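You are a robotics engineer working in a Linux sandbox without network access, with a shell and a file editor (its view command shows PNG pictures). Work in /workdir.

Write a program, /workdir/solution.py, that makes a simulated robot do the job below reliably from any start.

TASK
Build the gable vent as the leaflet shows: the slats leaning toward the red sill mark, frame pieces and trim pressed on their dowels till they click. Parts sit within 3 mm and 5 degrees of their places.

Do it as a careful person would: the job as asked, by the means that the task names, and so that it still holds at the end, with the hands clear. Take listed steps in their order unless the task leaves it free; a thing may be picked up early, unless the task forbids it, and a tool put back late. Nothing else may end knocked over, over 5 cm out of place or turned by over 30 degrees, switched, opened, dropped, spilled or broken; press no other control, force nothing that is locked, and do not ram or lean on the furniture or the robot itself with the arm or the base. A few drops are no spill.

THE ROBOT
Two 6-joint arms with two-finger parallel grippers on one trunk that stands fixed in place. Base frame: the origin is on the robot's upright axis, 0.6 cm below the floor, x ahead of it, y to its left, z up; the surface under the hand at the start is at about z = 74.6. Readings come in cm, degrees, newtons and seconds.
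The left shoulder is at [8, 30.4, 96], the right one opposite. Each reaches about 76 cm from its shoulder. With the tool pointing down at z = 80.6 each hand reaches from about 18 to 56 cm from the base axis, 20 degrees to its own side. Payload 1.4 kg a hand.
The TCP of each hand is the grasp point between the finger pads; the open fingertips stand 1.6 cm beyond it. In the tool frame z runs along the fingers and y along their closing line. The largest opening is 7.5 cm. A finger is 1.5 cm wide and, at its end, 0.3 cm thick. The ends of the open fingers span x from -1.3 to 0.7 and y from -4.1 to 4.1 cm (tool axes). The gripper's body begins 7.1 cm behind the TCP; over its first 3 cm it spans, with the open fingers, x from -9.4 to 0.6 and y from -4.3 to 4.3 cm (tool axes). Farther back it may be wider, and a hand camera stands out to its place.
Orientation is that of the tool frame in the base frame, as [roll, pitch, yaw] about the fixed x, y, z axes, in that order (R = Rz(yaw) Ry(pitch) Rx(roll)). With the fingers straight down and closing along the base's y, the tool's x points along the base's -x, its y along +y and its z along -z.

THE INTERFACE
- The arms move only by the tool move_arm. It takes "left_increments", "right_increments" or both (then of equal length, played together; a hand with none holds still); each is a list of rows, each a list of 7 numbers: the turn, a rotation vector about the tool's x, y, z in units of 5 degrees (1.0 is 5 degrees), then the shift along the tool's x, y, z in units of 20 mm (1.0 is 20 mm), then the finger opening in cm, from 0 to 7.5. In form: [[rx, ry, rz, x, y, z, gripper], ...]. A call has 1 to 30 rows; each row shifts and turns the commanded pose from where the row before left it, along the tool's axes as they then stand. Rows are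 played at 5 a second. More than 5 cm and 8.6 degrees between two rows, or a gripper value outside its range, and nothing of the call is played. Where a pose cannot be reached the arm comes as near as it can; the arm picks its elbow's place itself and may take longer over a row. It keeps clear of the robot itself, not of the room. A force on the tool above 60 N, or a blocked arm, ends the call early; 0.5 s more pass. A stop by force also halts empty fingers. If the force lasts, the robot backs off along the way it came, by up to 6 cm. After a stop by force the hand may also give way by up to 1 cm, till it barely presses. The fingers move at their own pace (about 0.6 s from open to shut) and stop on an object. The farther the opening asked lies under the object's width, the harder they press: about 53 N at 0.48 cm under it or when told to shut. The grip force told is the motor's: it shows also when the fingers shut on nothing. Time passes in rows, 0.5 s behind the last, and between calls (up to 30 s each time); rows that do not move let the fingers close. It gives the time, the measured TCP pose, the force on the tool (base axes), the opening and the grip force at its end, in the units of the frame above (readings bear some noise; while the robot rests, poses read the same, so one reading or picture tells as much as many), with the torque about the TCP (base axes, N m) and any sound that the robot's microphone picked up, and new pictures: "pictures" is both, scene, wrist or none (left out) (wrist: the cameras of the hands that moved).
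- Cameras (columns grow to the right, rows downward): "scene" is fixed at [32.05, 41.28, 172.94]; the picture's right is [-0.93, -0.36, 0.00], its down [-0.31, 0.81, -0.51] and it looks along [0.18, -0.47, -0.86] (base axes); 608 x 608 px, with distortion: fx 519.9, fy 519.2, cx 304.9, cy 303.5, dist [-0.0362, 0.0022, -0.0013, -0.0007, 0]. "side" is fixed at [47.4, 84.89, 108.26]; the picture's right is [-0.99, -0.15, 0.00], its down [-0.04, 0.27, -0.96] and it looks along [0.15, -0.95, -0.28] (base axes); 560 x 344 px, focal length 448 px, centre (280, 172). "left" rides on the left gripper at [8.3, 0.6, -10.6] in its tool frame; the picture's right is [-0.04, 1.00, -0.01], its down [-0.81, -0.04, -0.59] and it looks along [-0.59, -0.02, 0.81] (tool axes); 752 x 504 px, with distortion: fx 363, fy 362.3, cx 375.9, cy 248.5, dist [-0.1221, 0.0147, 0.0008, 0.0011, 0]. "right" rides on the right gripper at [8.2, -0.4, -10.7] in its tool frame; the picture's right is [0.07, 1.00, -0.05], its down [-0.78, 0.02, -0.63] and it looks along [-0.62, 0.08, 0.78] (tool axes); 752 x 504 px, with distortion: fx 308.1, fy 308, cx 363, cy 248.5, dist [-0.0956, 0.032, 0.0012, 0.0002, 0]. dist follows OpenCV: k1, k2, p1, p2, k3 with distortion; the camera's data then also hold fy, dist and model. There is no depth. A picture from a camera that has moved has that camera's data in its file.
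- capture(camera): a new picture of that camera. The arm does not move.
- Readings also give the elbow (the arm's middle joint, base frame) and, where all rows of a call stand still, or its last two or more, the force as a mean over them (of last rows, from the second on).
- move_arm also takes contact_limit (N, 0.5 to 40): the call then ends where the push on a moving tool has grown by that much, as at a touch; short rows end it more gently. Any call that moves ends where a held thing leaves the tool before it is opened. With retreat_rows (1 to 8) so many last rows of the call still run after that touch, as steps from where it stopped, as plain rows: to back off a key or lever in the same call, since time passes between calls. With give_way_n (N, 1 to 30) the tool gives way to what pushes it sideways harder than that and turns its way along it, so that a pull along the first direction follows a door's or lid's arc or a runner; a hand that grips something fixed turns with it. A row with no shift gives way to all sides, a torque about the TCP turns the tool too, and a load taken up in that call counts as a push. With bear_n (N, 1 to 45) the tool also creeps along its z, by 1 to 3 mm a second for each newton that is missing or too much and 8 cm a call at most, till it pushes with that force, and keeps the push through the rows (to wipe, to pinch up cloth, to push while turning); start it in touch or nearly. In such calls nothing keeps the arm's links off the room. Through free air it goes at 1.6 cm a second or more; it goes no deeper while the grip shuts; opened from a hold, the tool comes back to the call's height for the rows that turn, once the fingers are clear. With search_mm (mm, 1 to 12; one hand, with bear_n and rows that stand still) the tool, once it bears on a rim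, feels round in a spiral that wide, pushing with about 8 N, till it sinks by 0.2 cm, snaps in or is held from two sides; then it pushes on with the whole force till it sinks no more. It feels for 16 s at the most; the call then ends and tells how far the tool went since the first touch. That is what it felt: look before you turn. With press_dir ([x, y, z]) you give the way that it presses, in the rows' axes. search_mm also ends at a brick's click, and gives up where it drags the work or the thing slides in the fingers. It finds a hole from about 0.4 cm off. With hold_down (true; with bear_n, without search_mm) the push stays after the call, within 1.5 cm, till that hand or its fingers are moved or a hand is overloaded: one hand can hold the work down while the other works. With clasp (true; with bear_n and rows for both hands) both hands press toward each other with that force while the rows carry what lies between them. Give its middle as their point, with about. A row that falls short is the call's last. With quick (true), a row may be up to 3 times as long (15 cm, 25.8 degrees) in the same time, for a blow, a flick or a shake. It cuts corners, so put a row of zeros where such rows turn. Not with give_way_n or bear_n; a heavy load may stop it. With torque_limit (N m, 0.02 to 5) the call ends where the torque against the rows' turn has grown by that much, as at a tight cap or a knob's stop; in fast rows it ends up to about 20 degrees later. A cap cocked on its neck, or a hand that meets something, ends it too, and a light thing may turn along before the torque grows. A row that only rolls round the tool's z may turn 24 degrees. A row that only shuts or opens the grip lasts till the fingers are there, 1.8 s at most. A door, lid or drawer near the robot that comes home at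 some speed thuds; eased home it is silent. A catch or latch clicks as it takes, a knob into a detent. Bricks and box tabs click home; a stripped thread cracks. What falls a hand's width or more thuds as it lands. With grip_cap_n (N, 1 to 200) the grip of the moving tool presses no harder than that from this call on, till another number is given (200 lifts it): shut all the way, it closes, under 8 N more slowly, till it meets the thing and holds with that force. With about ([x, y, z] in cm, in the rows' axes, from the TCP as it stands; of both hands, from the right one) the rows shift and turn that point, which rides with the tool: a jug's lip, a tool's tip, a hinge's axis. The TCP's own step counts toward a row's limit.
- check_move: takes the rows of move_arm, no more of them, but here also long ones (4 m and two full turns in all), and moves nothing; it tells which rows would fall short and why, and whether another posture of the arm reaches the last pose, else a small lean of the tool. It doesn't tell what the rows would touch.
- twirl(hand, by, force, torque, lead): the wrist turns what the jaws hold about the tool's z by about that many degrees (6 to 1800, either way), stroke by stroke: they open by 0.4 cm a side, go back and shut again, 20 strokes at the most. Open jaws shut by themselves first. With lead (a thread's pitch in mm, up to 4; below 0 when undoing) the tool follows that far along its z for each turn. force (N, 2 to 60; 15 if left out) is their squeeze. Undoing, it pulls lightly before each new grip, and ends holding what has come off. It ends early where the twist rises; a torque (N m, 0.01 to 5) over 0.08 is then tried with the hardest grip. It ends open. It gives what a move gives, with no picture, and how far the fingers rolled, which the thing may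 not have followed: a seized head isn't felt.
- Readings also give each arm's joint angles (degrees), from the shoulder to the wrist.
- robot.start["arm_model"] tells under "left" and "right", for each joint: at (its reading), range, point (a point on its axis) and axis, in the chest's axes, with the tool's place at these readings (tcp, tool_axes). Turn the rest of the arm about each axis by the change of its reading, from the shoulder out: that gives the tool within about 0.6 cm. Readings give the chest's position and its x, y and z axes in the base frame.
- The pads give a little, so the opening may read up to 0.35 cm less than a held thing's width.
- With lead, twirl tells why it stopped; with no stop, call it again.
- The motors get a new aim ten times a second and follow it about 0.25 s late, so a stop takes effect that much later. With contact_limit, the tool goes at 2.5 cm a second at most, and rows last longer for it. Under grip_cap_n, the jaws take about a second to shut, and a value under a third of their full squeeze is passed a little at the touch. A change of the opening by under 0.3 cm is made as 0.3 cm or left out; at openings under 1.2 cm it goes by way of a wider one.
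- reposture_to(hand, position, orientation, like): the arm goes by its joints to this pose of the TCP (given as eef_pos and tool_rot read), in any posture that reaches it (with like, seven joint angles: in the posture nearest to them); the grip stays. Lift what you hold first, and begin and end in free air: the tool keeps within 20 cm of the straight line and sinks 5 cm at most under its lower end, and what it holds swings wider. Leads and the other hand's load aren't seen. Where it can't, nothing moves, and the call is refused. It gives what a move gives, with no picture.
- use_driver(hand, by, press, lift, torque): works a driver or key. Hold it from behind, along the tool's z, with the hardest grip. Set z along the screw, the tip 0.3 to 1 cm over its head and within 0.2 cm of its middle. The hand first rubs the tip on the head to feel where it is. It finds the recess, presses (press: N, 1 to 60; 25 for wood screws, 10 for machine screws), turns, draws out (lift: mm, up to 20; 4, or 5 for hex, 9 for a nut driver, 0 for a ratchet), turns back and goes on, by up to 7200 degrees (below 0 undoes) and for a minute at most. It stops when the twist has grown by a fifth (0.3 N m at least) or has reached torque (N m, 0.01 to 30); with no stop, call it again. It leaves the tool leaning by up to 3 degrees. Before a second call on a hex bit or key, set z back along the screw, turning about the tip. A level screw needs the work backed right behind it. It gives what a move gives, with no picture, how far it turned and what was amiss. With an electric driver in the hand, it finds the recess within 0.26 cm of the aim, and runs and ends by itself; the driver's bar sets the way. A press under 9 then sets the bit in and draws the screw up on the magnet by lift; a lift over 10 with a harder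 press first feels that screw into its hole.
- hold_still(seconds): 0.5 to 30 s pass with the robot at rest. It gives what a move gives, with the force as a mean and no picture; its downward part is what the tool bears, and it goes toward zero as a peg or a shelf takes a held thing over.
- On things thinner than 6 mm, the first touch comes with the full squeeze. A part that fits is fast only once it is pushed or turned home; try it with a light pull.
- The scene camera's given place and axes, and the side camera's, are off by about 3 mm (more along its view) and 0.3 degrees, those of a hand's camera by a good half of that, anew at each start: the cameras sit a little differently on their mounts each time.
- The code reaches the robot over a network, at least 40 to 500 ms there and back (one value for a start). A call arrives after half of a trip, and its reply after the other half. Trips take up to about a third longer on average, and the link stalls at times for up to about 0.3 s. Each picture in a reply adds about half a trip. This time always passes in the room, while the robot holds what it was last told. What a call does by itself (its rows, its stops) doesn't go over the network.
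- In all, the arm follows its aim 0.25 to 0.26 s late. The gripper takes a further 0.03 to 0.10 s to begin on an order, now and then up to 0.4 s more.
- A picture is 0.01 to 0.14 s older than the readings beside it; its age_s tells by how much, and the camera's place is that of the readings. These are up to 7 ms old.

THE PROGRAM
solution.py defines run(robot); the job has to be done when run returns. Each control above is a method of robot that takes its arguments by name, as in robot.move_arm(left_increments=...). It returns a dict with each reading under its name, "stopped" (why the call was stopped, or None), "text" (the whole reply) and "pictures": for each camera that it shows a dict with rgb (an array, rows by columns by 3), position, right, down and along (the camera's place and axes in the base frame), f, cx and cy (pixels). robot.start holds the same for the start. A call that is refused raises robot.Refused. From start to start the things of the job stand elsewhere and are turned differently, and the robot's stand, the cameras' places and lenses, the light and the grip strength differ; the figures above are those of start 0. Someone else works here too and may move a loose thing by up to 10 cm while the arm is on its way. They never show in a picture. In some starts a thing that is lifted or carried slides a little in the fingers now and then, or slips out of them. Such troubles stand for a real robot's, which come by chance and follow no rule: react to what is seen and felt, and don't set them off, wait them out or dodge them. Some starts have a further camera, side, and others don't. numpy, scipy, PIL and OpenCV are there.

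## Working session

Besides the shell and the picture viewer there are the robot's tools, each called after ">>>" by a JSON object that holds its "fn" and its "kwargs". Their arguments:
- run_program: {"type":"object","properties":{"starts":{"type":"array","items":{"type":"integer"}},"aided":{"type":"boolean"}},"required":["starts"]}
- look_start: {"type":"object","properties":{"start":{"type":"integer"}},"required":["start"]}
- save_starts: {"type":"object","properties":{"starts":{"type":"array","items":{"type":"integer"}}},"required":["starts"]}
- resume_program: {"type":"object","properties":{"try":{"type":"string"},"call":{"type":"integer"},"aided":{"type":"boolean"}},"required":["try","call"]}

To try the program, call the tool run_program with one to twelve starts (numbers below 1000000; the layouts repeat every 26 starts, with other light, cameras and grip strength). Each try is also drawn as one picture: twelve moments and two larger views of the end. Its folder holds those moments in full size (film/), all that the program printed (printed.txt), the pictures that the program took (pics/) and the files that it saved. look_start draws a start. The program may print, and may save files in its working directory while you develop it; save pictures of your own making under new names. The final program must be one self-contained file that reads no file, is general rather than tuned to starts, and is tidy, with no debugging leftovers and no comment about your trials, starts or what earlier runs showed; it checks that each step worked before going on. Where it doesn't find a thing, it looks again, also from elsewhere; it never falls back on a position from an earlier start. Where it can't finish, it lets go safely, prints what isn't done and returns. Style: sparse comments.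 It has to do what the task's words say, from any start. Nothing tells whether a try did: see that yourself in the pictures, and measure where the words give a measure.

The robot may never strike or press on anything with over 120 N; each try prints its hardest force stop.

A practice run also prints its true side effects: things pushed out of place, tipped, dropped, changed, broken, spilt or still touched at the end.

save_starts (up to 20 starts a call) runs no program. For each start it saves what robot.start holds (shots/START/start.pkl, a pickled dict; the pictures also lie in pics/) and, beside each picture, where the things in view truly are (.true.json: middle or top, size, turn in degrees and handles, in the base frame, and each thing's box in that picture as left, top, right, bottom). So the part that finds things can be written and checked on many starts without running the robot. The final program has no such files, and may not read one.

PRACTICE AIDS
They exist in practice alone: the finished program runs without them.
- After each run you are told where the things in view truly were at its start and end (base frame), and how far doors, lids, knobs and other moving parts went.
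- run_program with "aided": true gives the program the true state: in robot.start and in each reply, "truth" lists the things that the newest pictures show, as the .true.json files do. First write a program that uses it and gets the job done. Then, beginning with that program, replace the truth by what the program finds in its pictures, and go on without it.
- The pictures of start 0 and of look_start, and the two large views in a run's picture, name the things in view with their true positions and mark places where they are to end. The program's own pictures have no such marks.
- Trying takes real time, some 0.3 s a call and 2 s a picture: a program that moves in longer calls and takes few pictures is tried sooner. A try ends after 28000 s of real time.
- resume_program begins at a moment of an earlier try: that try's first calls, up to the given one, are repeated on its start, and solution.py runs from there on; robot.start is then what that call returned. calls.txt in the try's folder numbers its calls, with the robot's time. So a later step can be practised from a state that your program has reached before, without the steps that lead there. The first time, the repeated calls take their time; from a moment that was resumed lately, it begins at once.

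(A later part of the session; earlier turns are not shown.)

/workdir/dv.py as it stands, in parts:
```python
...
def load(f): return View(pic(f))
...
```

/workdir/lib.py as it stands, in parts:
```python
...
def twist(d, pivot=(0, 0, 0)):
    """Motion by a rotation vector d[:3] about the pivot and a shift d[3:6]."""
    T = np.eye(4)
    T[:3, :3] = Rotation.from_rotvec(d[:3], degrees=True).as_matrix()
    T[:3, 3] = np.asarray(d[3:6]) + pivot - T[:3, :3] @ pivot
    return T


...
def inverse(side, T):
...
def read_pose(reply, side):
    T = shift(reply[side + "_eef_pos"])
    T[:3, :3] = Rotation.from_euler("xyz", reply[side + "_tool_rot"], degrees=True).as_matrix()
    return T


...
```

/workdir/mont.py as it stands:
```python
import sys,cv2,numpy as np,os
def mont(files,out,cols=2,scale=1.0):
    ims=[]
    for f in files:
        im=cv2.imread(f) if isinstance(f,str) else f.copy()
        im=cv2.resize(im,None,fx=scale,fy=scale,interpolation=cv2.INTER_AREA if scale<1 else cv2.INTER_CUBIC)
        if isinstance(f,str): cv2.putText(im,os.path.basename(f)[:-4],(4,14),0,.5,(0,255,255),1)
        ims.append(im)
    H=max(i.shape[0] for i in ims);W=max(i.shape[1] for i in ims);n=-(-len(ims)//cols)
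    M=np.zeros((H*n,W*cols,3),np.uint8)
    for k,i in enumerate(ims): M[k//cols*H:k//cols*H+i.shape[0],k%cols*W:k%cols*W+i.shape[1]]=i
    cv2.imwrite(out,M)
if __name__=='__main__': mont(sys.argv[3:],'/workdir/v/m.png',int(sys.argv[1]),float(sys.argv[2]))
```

```bash
cd /workdir && cat >> dv.py <<'EOF'
def rec(d):
    f=open(d+'/rec.pkl','rb');out=[]
    while 1:
        try: out.append(pickle.load(f))
        except Exception: return out
EOF
cat > t1.py <<'EOF'
from dv import *
R=rec('runs/014_start18');st=pickle.load(open('shots/18/start.pkl','rb'));h='right';T=read_pose(st,h);a0=q0=inverse(h,T)
for n,name,k,r in R:
    if name=='capture': continue
    for row in k.get(h+'_increments',[]): T=T@twist(np.array(row[:6])*(5,5,5,2,2,2))
    a,q=inverse(h,T),inverse(h,read_pose(r,h))
    if 64<n<93: print(n,name[0],len(k.get(h+'_increments',[])),a-a0,q-q0,a-q,r[h+'_eef_pos'])
    a0,q0=a,q
print(q)
EOF
python3 t1.py; d=runs/014_start18/ov; python3 mont.py 2 1 $d/094r.jpg $d/094l.jpg
```

```text
66 m 4 [ 0.25  3.77 -0.66 -0.53  1.08 -0.72] [ 0.15  2.09  0.07 -0.83  0.97 -0.07] [ 0.26  0.56 -1.22 -0.31 -0.71 -0.54] [40.63, 13.96, 81.85]
67 m 2 [-0.5   0.18 -0.29  0.97 -0.52 -0.1 ] [-0.14  0.67 -0.9   0.92 -0.01 -0.45] [-0.11  0.08 -0.61 -0.26 -1.22 -0.19] [40.7, 13.78, 81.62]
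68 m 2 [ 0.52 -1.71  0.96 -1.13  0.    0.92] [ 0.15 -0.19  0.22 -0.54 -0.05  0.45] [ 0.27 -1.45  0.14 -0.85 -1.17  0.28] [40.66, 14.02, 81.74]
69 m 2 [-0.51 -0.06  0.05  0.37  0.02 -0.9 ] [-0.22 -0.25  1.16 -0.82 -0.03 -0.02] [-0.02 -1.26 -0.98  0.34 -1.12 -0.6 ] [40.75, 13.71, 81.45]
70 m 2 [ 0.56  1.63 -1.33  0.82  0.01 -0.09] [ 0.28  0.38 -1.45  1.4  -0.   -0.48] [ 0.26 -0.01 -0.87 -0.24 -1.1  -0.2 ] [40.57, 13.92, 81.72]
71 m 2 [-0.54 -1.68  0.99 -1.16 -0.    0.96] [-0.25 -0.08  0.19 -0.58  0.05  0.61] [-0.03 -1.61 -0.07 -0.82 -1.15  0.15] [40.82, 13.94, 81.74]
72 m 2 [ 0.54 -0.08  0.1   0.36 -0.03 -0.94] [ 0.24 -0.06  0.29 -0.12 -0.04 -0.44] [ 0.27 -1.63 -0.26 -0.33 -1.14 -0.35] [40.6, 13.98, 81.66]
73 h 0 [0. 0. 0. 0. 0. 0.] [0. 0. 0. 0. 0. 0.] [ 0.27 -1.63 -0.26 -0.33 -1.14 -0.35] [40.6, 13.98, 81.66]
76 m 2 [-0.53 -0.04 -0.96  0.55  0.02  0.84] [-0.23  0.12 -0.45  0.37 -0.01  0.09] [-0.03 -1.79 -0.77 -0.16 -1.1   0.4 ] [40.8, 13.89, 81.75]
77 m 2 [ 0.54 -0.11  0.92 -0.95  0.   -0.38] [ 0.24 -0.02 -0.03  0.01  0.01 -0.11] [ 0.27 -1.88  0.18 -1.13 -1.11  0.12] [40.62, 14.04, 81.78]
78 m 2 [-0.54 -0.1   0.13 -0.14 -0.01  0.45] [-0.21 -0.11  0.22 -0.41 -0.01  0.24] [-0.06 -1.86  0.09 -0.86 -1.11  0.34] [40.82, 13.99, 81.81]
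79 m 2 [ 0.53 -0.04 -0.37  0.89  0.   -0.45] [ 0.21 -0.02 -0.03  0.25  0.04 -0.01] [ 0.26 -1.88 -0.25 -0.22 -1.15 -0.1 ] [40.62, 14.06, 81.81]
80 m 2 [-0.54 -0.03  0.41 -0.88 -0.02  0.01] [-0.21  0.01 -0.01  0.03 -0.01 -0.09] [-0.06 -1.92  0.17 -1.13 -1.15  0.01] [40.78, 13.91, 81.8]
81 m 2 [ 0.53 -0.04  0.04 -0.08  0.01  0.05] [ 0.21 -0.01  0.03 -0.12  0.03  0.04] [ 0.26 -1.95  0.18 -1.09 -1.18  0.02] [40.63, 14.07, 81.8]
82 h 0 [0. 0. 0. 0. 0. 0.] [0. 0. 0. 0. 0. 0.] [ 0.26 -1.95  0.18 -1.09 -1.18  0.02] [40.63, 14.07, 81.8]
85 m 2 [-0.55 -0.1   0.08  0.36  0.03  0.02] [-0.28 -0.55  0.64 -0.23  0.05  0.13] [-0.01 -1.5  -0.38 -0.49 -1.2  -0.1 ] [40.8, 13.85, 81.99]
86 m 2 [ 0.56  1.77 -1.07  0.53 -0.03 -0.46] [ 0.32  0.15  0.06 -0.04 -0.05 -0.18] [ 0.22  0.12 -1.51  0.08 -1.17 -0.38] [40.54, 13.98, 81.84]
87 m 2 [-0.56  0.14 -0.3   0.11  0.03  0.43] [-0.21  0.08 -0.67  0.48  0.04  0.06] [-0.13  0.18 -1.13 -0.3  -1.18 -0.01] [40.75, 13.97, 82.06]
88 m 2 [ 0.5   0.1   0.84 -0.95 -0.02 -0.03] [ 0.21  0.04 -0.03 -0.26 -0.03 -0.07] [ 0.17  0.24 -0.26 -0.99 -1.17  0.03] [40.64, 14.17, 82.07]
89 m 2 [-0.56  0.08  0.06  0.41  0.01  0.03] [-0.27  0.26  0.08  0.09 -0.03  0.04] [-0.13  0.06 -0.29 -0.67 -1.13  0.02] [40.79, 13.89, 81.78]
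90 m 2 [ 0.53 -1.61 -0.38 -0.04  0.01 -0.02] [ 0.27 -0.02 -0.21  0.06 -0.06 -0.07] [ 0.14 -1.54 -0.46 -0.78 -1.06  0.08] [40.63, 14.11, 81.91]
91 m 6 [-0.54  2.82  1.36 -2.58  0.02  0.01] [-0.21  0.42  0.63 -1.88  0.04  0.03] [-0.19  0.86  0.27 -1.49 -1.08  0.06] [40.9, 14.22, 81.36]
92 h 0 [0. 0. 0. 0. 0. 0.] [0. 0. 0. 0. 0. 0.] [-0.19  0.86  0.27 -1.49 -1.08  0.06] [40.9, 14.22, 81.36]
[ 63.32  62.64 -31.68 -42.91 -29.23 109.65]
```

View /workdir/v/m.png

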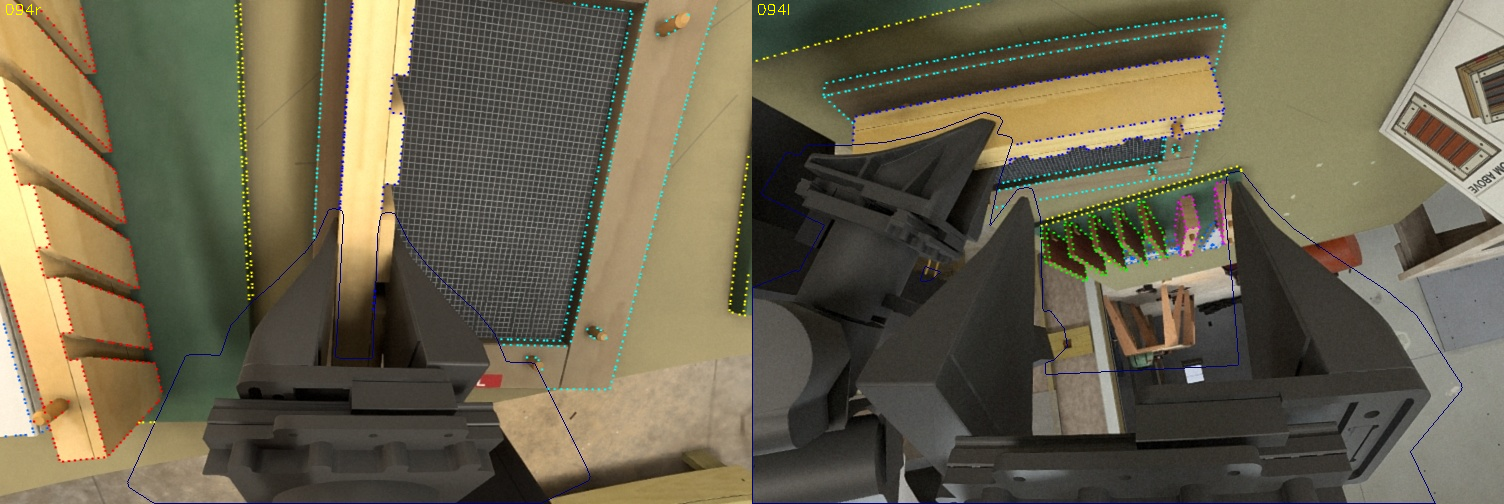

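```bash
cd /workdir && wc -l src/*.py dev.py t_a.py && cat src/a_geometry.py src/b_shapes.py
```

```text
  172 src/a_geometry.py
  184 src/b_shapes.py
  218 src/c_vision.py
  220 src/d_arm.py
  144 src/e_world.py
  383 src/g_plan.py
  104 src/h_motion.py
  138 src/j_job.py
   76 dev.py
   29 t_a.py
 1668 total
"""Builds the gable vent: jambs, rails, slats, long trims, short trims. Units: cm, degrees, newtons."""
import copy
import itertools

import cv2
import numpy as np
from scipy.spatial.transform import Rotation

# ---------------------------------------------------------------- geometry

X, Y, Z = np.eye(3)
SIDE = {"left": 1, "right": -1}
OTHER = {"left": "right", "right": "left"}


def shift(p):
    p = np.asarray(p, float)
    T = np.tile(np.eye(4), p.shape[:-1] + (1, 1))
    T[..., :3, 3] = p
    return T


def turn(axis, angle):
    a = np.radians(np.asarray(angle, float))
    i, j = {"x": (1, 2), "y": (2, 0), "z": (0, 1)}[axis]
    T = np.tile(np.eye(4), a.shape + (1, 1))
    T[..., i, i] = T[..., j, j] = np.cos(a)
    T[..., j, i] = np.sin(a)
    T[..., i, j] = -np.sin(a)
    return T


def inv(T):
    out = np.array(T)
    out[..., :3, :3] = np.swapaxes(T[..., :3, :3], -1, -2)
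    out[..., :3, 3] = -np.einsum("...ji,...j->...i", T[..., :3, :3], T[..., :3, 3])
    return out


def apply(T, points):
    if T.ndim == 2:
        return np.asarray(points, float) @ T[:3, :3].T + T[:3, 3]
    return points @ np.swapaxes(T[..., :3, :3], -1, -2) + T[..., None, :3, 3]


def norm(v):
    return np.linalg.norm(v, axis=-1)


def unit(v):
    return v / (norm(v)[..., None] + 1e-12)


def twist(d, pivot=(0, 0, 0)):
    """Motion by a rotation vector d[:3] about the pivot and a shift d[3:6]."""
    T = np.eye(4)
    T[:3, :3] = Rotation.from_rotvec(d[:3], degrees=True).as_matrix()
    T[:3, 3] = np.asarray(d[3:6]) + pivot - T[:3, :3] @ pivot
    return T


def between(A, B):
    """The twist about A's origin that takes pose A to pose B."""
    w = Rotation.from_matrix(B[..., :3, :3] @ np.swapaxes(A[..., :3, :3], -1, -2)).as_rotvec(degrees=True)
    return np.concatenate([w, B[..., :3, 3] - A[..., :3, 3]], -1)


def apart(A, B):
    d = between(A, B)
    return norm(d[..., 3:]), norm(d[..., :3])


def line(A, B, cm=2.0, degrees=7.0):
    d = between(A, B)
    n = int(max(1, np.ceil(norm(d[3:]) / cm), np.ceil(norm(d[:3]) / degrees)))
    return np.array([twist(d * k / n, A[:3, 3]) @ A for k in range(1, n + 1)])


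def spread(degrees, cm, axes=None):
    """Square root of a twist's covariance, from its deviations along the axes of a pose."""
    S = np.diag(np.r_[np.ones(3) * degrees, np.ones(3) * cm])
    return S if axes is None else np.kron(np.eye(2), axes[:3, :3]) @ S


def carry(pose, pivot):
    """Turns a twist in a pose's own axes into one about the pivot in base axes."""
    R = pose[:3, :3]
    return np.block([[R, 0 * R], [np.radians(np.cross(R.T, pivot - pose[:3, 3]).T), R]])


def grid(*ranges):
    return np.array(list(itertools.product(*ranges)), float)


def heading(v):
    return np.degrees(np.arctan2(v[..., 1], v[..., 0]))


def wrap(angle):
    return (angle + 180) % 360 - 180


def ramp(value, zero, one):
    return np.clip((value - zero) / (one - zero), 0, 1)


# ---------------------------------------------------------------- arm kinematics

DOWN = turn("y", 180)
UPPER_ARM, FOREARM, WRIST, TOOL = 26.4, (24.5, 0, 6.0), 7.4, (-4.4, 0, -16.63)
JOINT_LOW = np.array([-100, -60, -68, -178, -88, -118.0])
JOINT_HIGH = np.array([100, 118, 85, -2, 88, 118.0])
LINK_WEIGHTS = [((0, 0, 0), 0), ((0, 0, 13), 10), ((12, 0, 5), 10), ((0, 0, -3), 4), ((0, 0, -2), 4), ((0, 0, -7), 7)]


def shoulder(side):
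    return np.array([6.0, 30.0 * SIDE[side], 96.0])


def links(side, q):
    """Poses of the six joints and the tool."""
    q = np.asarray(q, float)
    steps = [shoulder(side), (2, 0, 0), (0, 0, UPPER_ARM), FOREARM, (0, 0, -WRIST), (0, 0, 0)]
    T, out = np.eye(4), []
    for k, (step, axis) in enumerate(zip(steps, "zyyyxz")):
        T = T @ shift(step) @ turn(axis, q[..., k])
        out.append(T)
    return out + [T @ shift(TOOL) @ DOWN]


def forward(side, q):
    return links(side, q)[-1]


def inverse(side, T):
    R = (T @ DOWN)[..., :3, :3]
    w = T[..., :3, 3] - R @ np.array(TOOL) - shoulder(side)
    swing = heading(w)
    R = turn("z", -swing)[..., :3, :3] @ R
    pitch = np.arctan2(R[..., 0, 2], R[..., 2, 2])
    lean = -np.arcsin(np.clip(R[..., 1, 2], -1, 1))
    roll = np.arctan2(R[..., 1, 0], R[..., 1, 1])
    out, up = norm(w[..., :2]) - 2 + WRIST * np.sin(pitch), w[..., 2] + WRIST * np.cos(pitch)
    a, b, d = UPPER_ARM, norm(FOREARM), np.hypot(out, up)
    bend = np.arccos(np.clip((d * d - a * a - b * b) / (2 * a * b), -1, 1)) - np.maximum(d - a - b, 0) / 10
    lift = np.arctan2(out, up) - np.arccos(np.clip((d * d + a * a - b * b) / (2 * a * d), -1, 1))
    elbow = bend - np.arctan2(FOREARM[0], FOREARM[2])
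    return np.stack([swing, *np.degrees([lift, elbow, pitch - lift - elbow, lean, roll])], -1)


def slack(q):
    """Degrees left to the nearest joint limit; below zero the pose is out of reach."""
    return np.minimum(q - JOINT_LOW, JOINT_HIGH - q).min(-1)


def screws(side, q, pivot):
    """The twist about the pivot that a degree of each joint makes; a column for each joint."""
    joints = links(side, q)
    axes = np.stack([T[..., :3, k] for T, k in zip(joints, (2, 1, 1, 1, 0, 2))], -2)
    levers = np.stack([pivot - T[..., :3, 3] for T in joints[:6]], -2)
    return np.swapaxes(np.concatenate([axes, np.radians(np.cross(axes, levers))], -1), -1, -2)


def own_load(side, q):
    """The torques (N m) that the arm's weight puts on its joints."""
    joints, weight, moment, torques = links(side, q), 0, 0, []
    for T, k, (centre, newtons) in zip(joints[5::-1], (2, 0, 1, 1, 1, 2), LINK_WEIGHTS[::-1]):
        weight, moment = weight + newtons, moment + newtons * (T[..., :3, :3] @ centre + T[..., :3, 3])
        torques.append((np.cross(Z, moment - weight * T[..., :3, 3]) * T[..., :3, k]).sum(-1) / 100)
    return np.stack(torques[::-1], -1)


# ---------------------------------------------------------------- the kit, at its nominal size

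FRAME, WINDOW, WINDOW_DEPTH = (10.99, 14.0, 0.555), (6.95, 10.61), 0.82
SILL_MARK = (2.335, 12.845, 13.81)
JAMB, RAIL, SLAT = (1.12, 12.625, 2.325), (0.928, 6.854, 2.325), (0.36, 7.36, 2.5)
LONG_TRIM, SHORT_TRIM, BEAD = (1.86, 13.56, 0.725), (1.86, 6.395, 0.725), (0.37, 0.25)
BOARD, SIGN = (12.61, 14.95, 0.374), (4.62, 0.24, 1.95)
JAMB_DOWEL, RAIL_DOWEL, JAMB_INSET = (8.32, 9.37), (4.21, 11.71), 0.288
DOWEL_RADIUS, DOWEL_HEIGHT, DOWEL_CHAMFER, HOLE_RADIUS = 0.35, 1.0, 0.12, 0.384
SLOT_PITCH, SLOT_DEPTH, SLOT_HALF, SLOT_FLARE, LEAN = 4.024, 0.58, 0.503, 0.178, 35.0
KIT = {"frame": 1, "board": 2, "left jamb": 1, "right jamb": 1, "rail": 2, "slat": 5, "long trim": 2, "short trim": 2}
CORNERS = grid((-1, 1), (-1, 1), (-1, 1))


class Shape:
    """The boxes that a thing fills and the edges that it shows. x runs across it, y along it, z up."""

    def __init__(self, material, half, flips=""):
        self.material, self.half = material, np.array(half, float)
        self.flips = np.array([np.eye(4)] + [turn(axis, 180) for axis in flips])
        self.boxes, self.dowels, self.holes, self.samples = [], [], [], []

    def edge(self, a, b, face=(0, 0, 0), other_face=(0, 0, 0), weight=1.0):
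        a, b = np.array(a, float), np.array(b, float)
        length = norm(b - a)
        n = max(1, int(length / 0.25))
        for t in (np.arange(n) + 0.5) / n:
            self.samples.append([*(a + t * (b - a)), *((b - a) / n), *face, *other_face, weight, min(t, 1 - t) * length])

    def box(self, centre, half, skip=lambda middle: False, coloured=True):
        centre, half = np.array(centre, float), np.array(half, float)
        self.boxes.append([centre, half])
        for k, s, t in itertools.product(range(3), (-1, 1), (-1, 1)):
            along, u, v = np.roll(np.eye(3), -k, 0)
            middle = s * u + t * v
            if not skip(middle):
                ends = (centre + (middle + end * along) * half for end in (-1, 1))
                self.edge(*ends, -s * u * coloured, -t * v * coloured)

    def hole(self, centre):
        self.holes.append(centre)
        for a in np.radians(np.arange(0, 360, 30)):
            out = np.array([np.cos(a), np.sin(a), 0])
            self.samples.append([*(centre + HOLE_RADIUS * out), *(np.cross(Z, out) * 0.2), *out, 0, 0, 0, 2.5, 0.08])

    def finish(self):
        s = np.array(self.samples)
        self.points, self.steps, self.faces = s[:, :3], s[:, 3:6], s[:, 6:12].reshape(-1, 2, 3)
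        self.weights, self.room = s[:, 12], s[:, 13]
        self.boxes = np.array(self.boxes)
        self.dowels, self.holes = (np.reshape(p, (-1, 3)) for p in (self.dowels, self.holes))
        a = np.radians(np.arange(0, 360, 15))
        rings = [(DOWEL_RADIUS, 0), (DOWEL_RADIUS, DOWEL_HEIGHT - 2 * DOWEL_CHAMFER),
                 (DOWEL_RADIUS - DOWEL_CHAMFER, DOWEL_HEIGHT)]
        self.dowel_rings = np.array([np.c_[r * np.cos(a), r * np.sin(a), 0 * a + z] for r, z in rings])
        pin = np.array([DOWEL_RADIUS, DOWEL_RADIUS, DOWEL_HEIGHT / 2])
        self.solids = np.array([*self.boxes, *([p + pin * Z, pin] for p in self.dowels)])
        skin = grid(*(np.linspace(-1, 1, int(h / 0.7) + 2) for h in self.half))
        self.hull = np.vstack([skin[(abs(skin) == 1).sum(1) > 1] * self.half, self.dowels + DOWEL_HEIGHT * Z])
        return self

    def scaled(self, size):
        shape = copy.copy(self)
        for name in ("half", "points", "steps", "room", "boxes", "dowels", "holes", "dowel_rings", "solids", "hull"):
            setattr(shape, name, getattr(self, name) * size)
        return shape


def frame_shape():
    (w, l, t), (ww, wl), (mark, inner, outer) = FRAME, WINDOW, SILL_MARK
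    s = Shape("pine", FRAME)
    s.box((0, 0, 0), FRAME)
    s.boxes = [[(0, 0, -WINDOW_DEPTH / 2), (ww, wl, t - WINDOW_DEPTH / 2)]]
    for k in (-1, 1):
        s.boxes += [[(k * (w + ww) / 2, 0, 0), ((w - ww) / 2, l, t)], [(0, k * (l + wl) / 2, 0), (ww, (l - wl) / 2, t)]]
        for a, b, out in (((k * ww, -wl), (k * ww, wl), k * X), ((-ww, k * wl), (ww, k * wl), k * Y)):
            s.edge((*a, t), (*b, t), out)
            s.edge((*a, t - WINDOW_DEPTH), (*b, t - WINDOW_DEPTH), weight=0.3)
        s.dowels += [(k * x, j * y, t) for x, y in (JAMB_DOWEL, RAIL_DOWEL) for j in (-1, 1)]
        s.edge((k * mark, -inner, t), (k * mark, -outer, t), k * X, weight=2)
    s.edge((-mark, -inner, t), (mark, -inner, t), Y, weight=2)
    return s.finish()


def jamb_shape(inward):
    t, l, h = JAMB
    s = Shape("pine", JAMB)
    s.box((0, 0, 0), JAMB, skip=lambda m: m[0] == inward and m[2] != 0)
    x, floor, slope, back = inward * t, inward * (t - SLOT_DEPTH), np.tan(np.radians(LEAN)), -inward * X
    top, bottom = [-l], [-l]
    for y in SLOT_PITCH * np.arange(-2, 3):
        for k in (-1, 1):
            wall = y + k * SLOT_HALF
            top.append(wall - h * slope + k * SLOT_FLARE)
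            bottom.append(wall + h * slope)
            s.edge((x, bottom[-1], -h), (x, wall - (h - 0.8) * slope, h - 0.8), k * Y)
            s.edge((x, top[-1], h), (floor, top[-1], h), k * Y)
        s.edge((floor, top[-2], h), (floor, top[-1], h), back)
    for ends, z in ((top + [l], h), (bottom + [l], -h)):
        for a, b in zip(ends[::2], ends[1::2]):
            s.edge((x, a, z), (x, b, z), back, -np.sign(z) * Z)
    for k in (-1, 1):
        s.dowels.append((-inward * JAMB_INSET, k * JAMB_DOWEL[1], h))
        s.hole((-inward * JAMB_INSET, k * JAMB_DOWEL[1], -h))
    return s.finish()


def rail_shape():
    s = Shape("pine", RAIL, "z")
    s.box((0, 0, 0), RAIL)
    for k in (-1, 1):
        s.dowels.append((0, k * RAIL_DOWEL[0], RAIL[2]))
        s.hole((0, k * RAIL_DOWEL[0], -RAIL[2]))
    return s.finish()


def slat_shape():
    s = Shape("cedar", SLAT, "zxy")
    s.box((0, 0, 0), SLAT)
    return s.finish()


def trim_shape(half, hole):
    (w, l, h), inner, bead = half, half[0] - BEAD[0], BEAD[1]
    s = Shape("white", half, "z")
    s.box((0, 0, -bead / 2), (w, l, h - bead / 2), skip=lambda m: m[2] == 1)
    for k in (-1, 1):
        s.boxes.append([(k * (w + inner) / 2, 0, h - bead / 2), ((w - inner) / 2, l, bead / 2)])
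        s.edge((k * w, -l, h), (k * w, l, h), -k * X, -Z)
        s.edge((-inner, k * l, h - bead), (inner, k * l, h - bead), -k * Y, -Z)
    for z, k in itertools.product((-h, h - bead), (-1, 1)):
        s.hole((0, k * hole, z))
    return s.finish()


def board_shape():
    s = Shape("green", BOARD)
    s.box((0, 0, 0), BOARD)
    s.box((0, BOARD[1] - SIGN[1], BOARD[2] + SIGN[2]), SIGN, coloured=False)
    return s.finish()


SHAPES = {"frame": frame_shape(), "board": board_shape(), "left jamb": jamb_shape(1), "right jamb": jamb_shape(-1),
          "rail": rail_shape(), "slat": slat_shape(), "long trim": trim_shape(LONG_TRIM, JAMB_DOWEL[1]),
          "short trim": trim_shape(SHORT_TRIM, RAIL_DOWEL[0])}


class Seat:
    """A part's place on the frame, whose sill is at -y."""

    def __init__(self, name, kind, place, attitude=np.eye(4)):
        self.name, self.kind, self.place, self.attitude, self.part = name, kind, np.array(place), attitude, None

    def local(self, size):
        return shift(self.place * size) @ self.attitude


def leaflet():
    low, high = FRAME[2] + JAMB[2], FRAME[2] + 2 * JAMB[2] + LONG_TRIM[2]
    across, sides, ends = turn("z", 90), (("left", -1), ("right", 1)), (("head", 1), ("sill", -1))
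    return [[Seat(f"{n} jamb", f"{n} jamb", (k * (JAMB_DOWEL[0] - JAMB_INSET), 0, low)) for n, k in sides],
            [Seat(f"{n} rail", "rail", (0, k * RAIL_DOWEL[1], low), across) for n, k in ends],
            [Seat(f"slat {k + 3}", "slat", (0, k * SLOT_PITCH, low), turn("x", LEAN) @ across) for k in range(2, -3, -1)],
            [Seat(f"{n} trim", "long trim", (k * JAMB_DOWEL[0], 0, high)) for n, k in sides],
            [Seat(f"{n} trim", "short trim", (0, k * RAIL_DOWEL[1], high), across) for n, k in ends]]


class Thing:
    def __init__(self, kind, shape, pose):
        self.kind, self.shape, self.pose = kind, shape, pose

    @property
    def middle(self):
        return self.pose[:3, 3]

    def at(self, pose):
        return Thing(self.kind, self.shape, pose)


def box_distance(points, solids):
    out = abs(points[..., None, :] - solids[:, 0]) - solids[:, 1]
    return (norm(np.maximum(out, 0)) + np.minimum(out.max(-1), 0)).min(-1)
```

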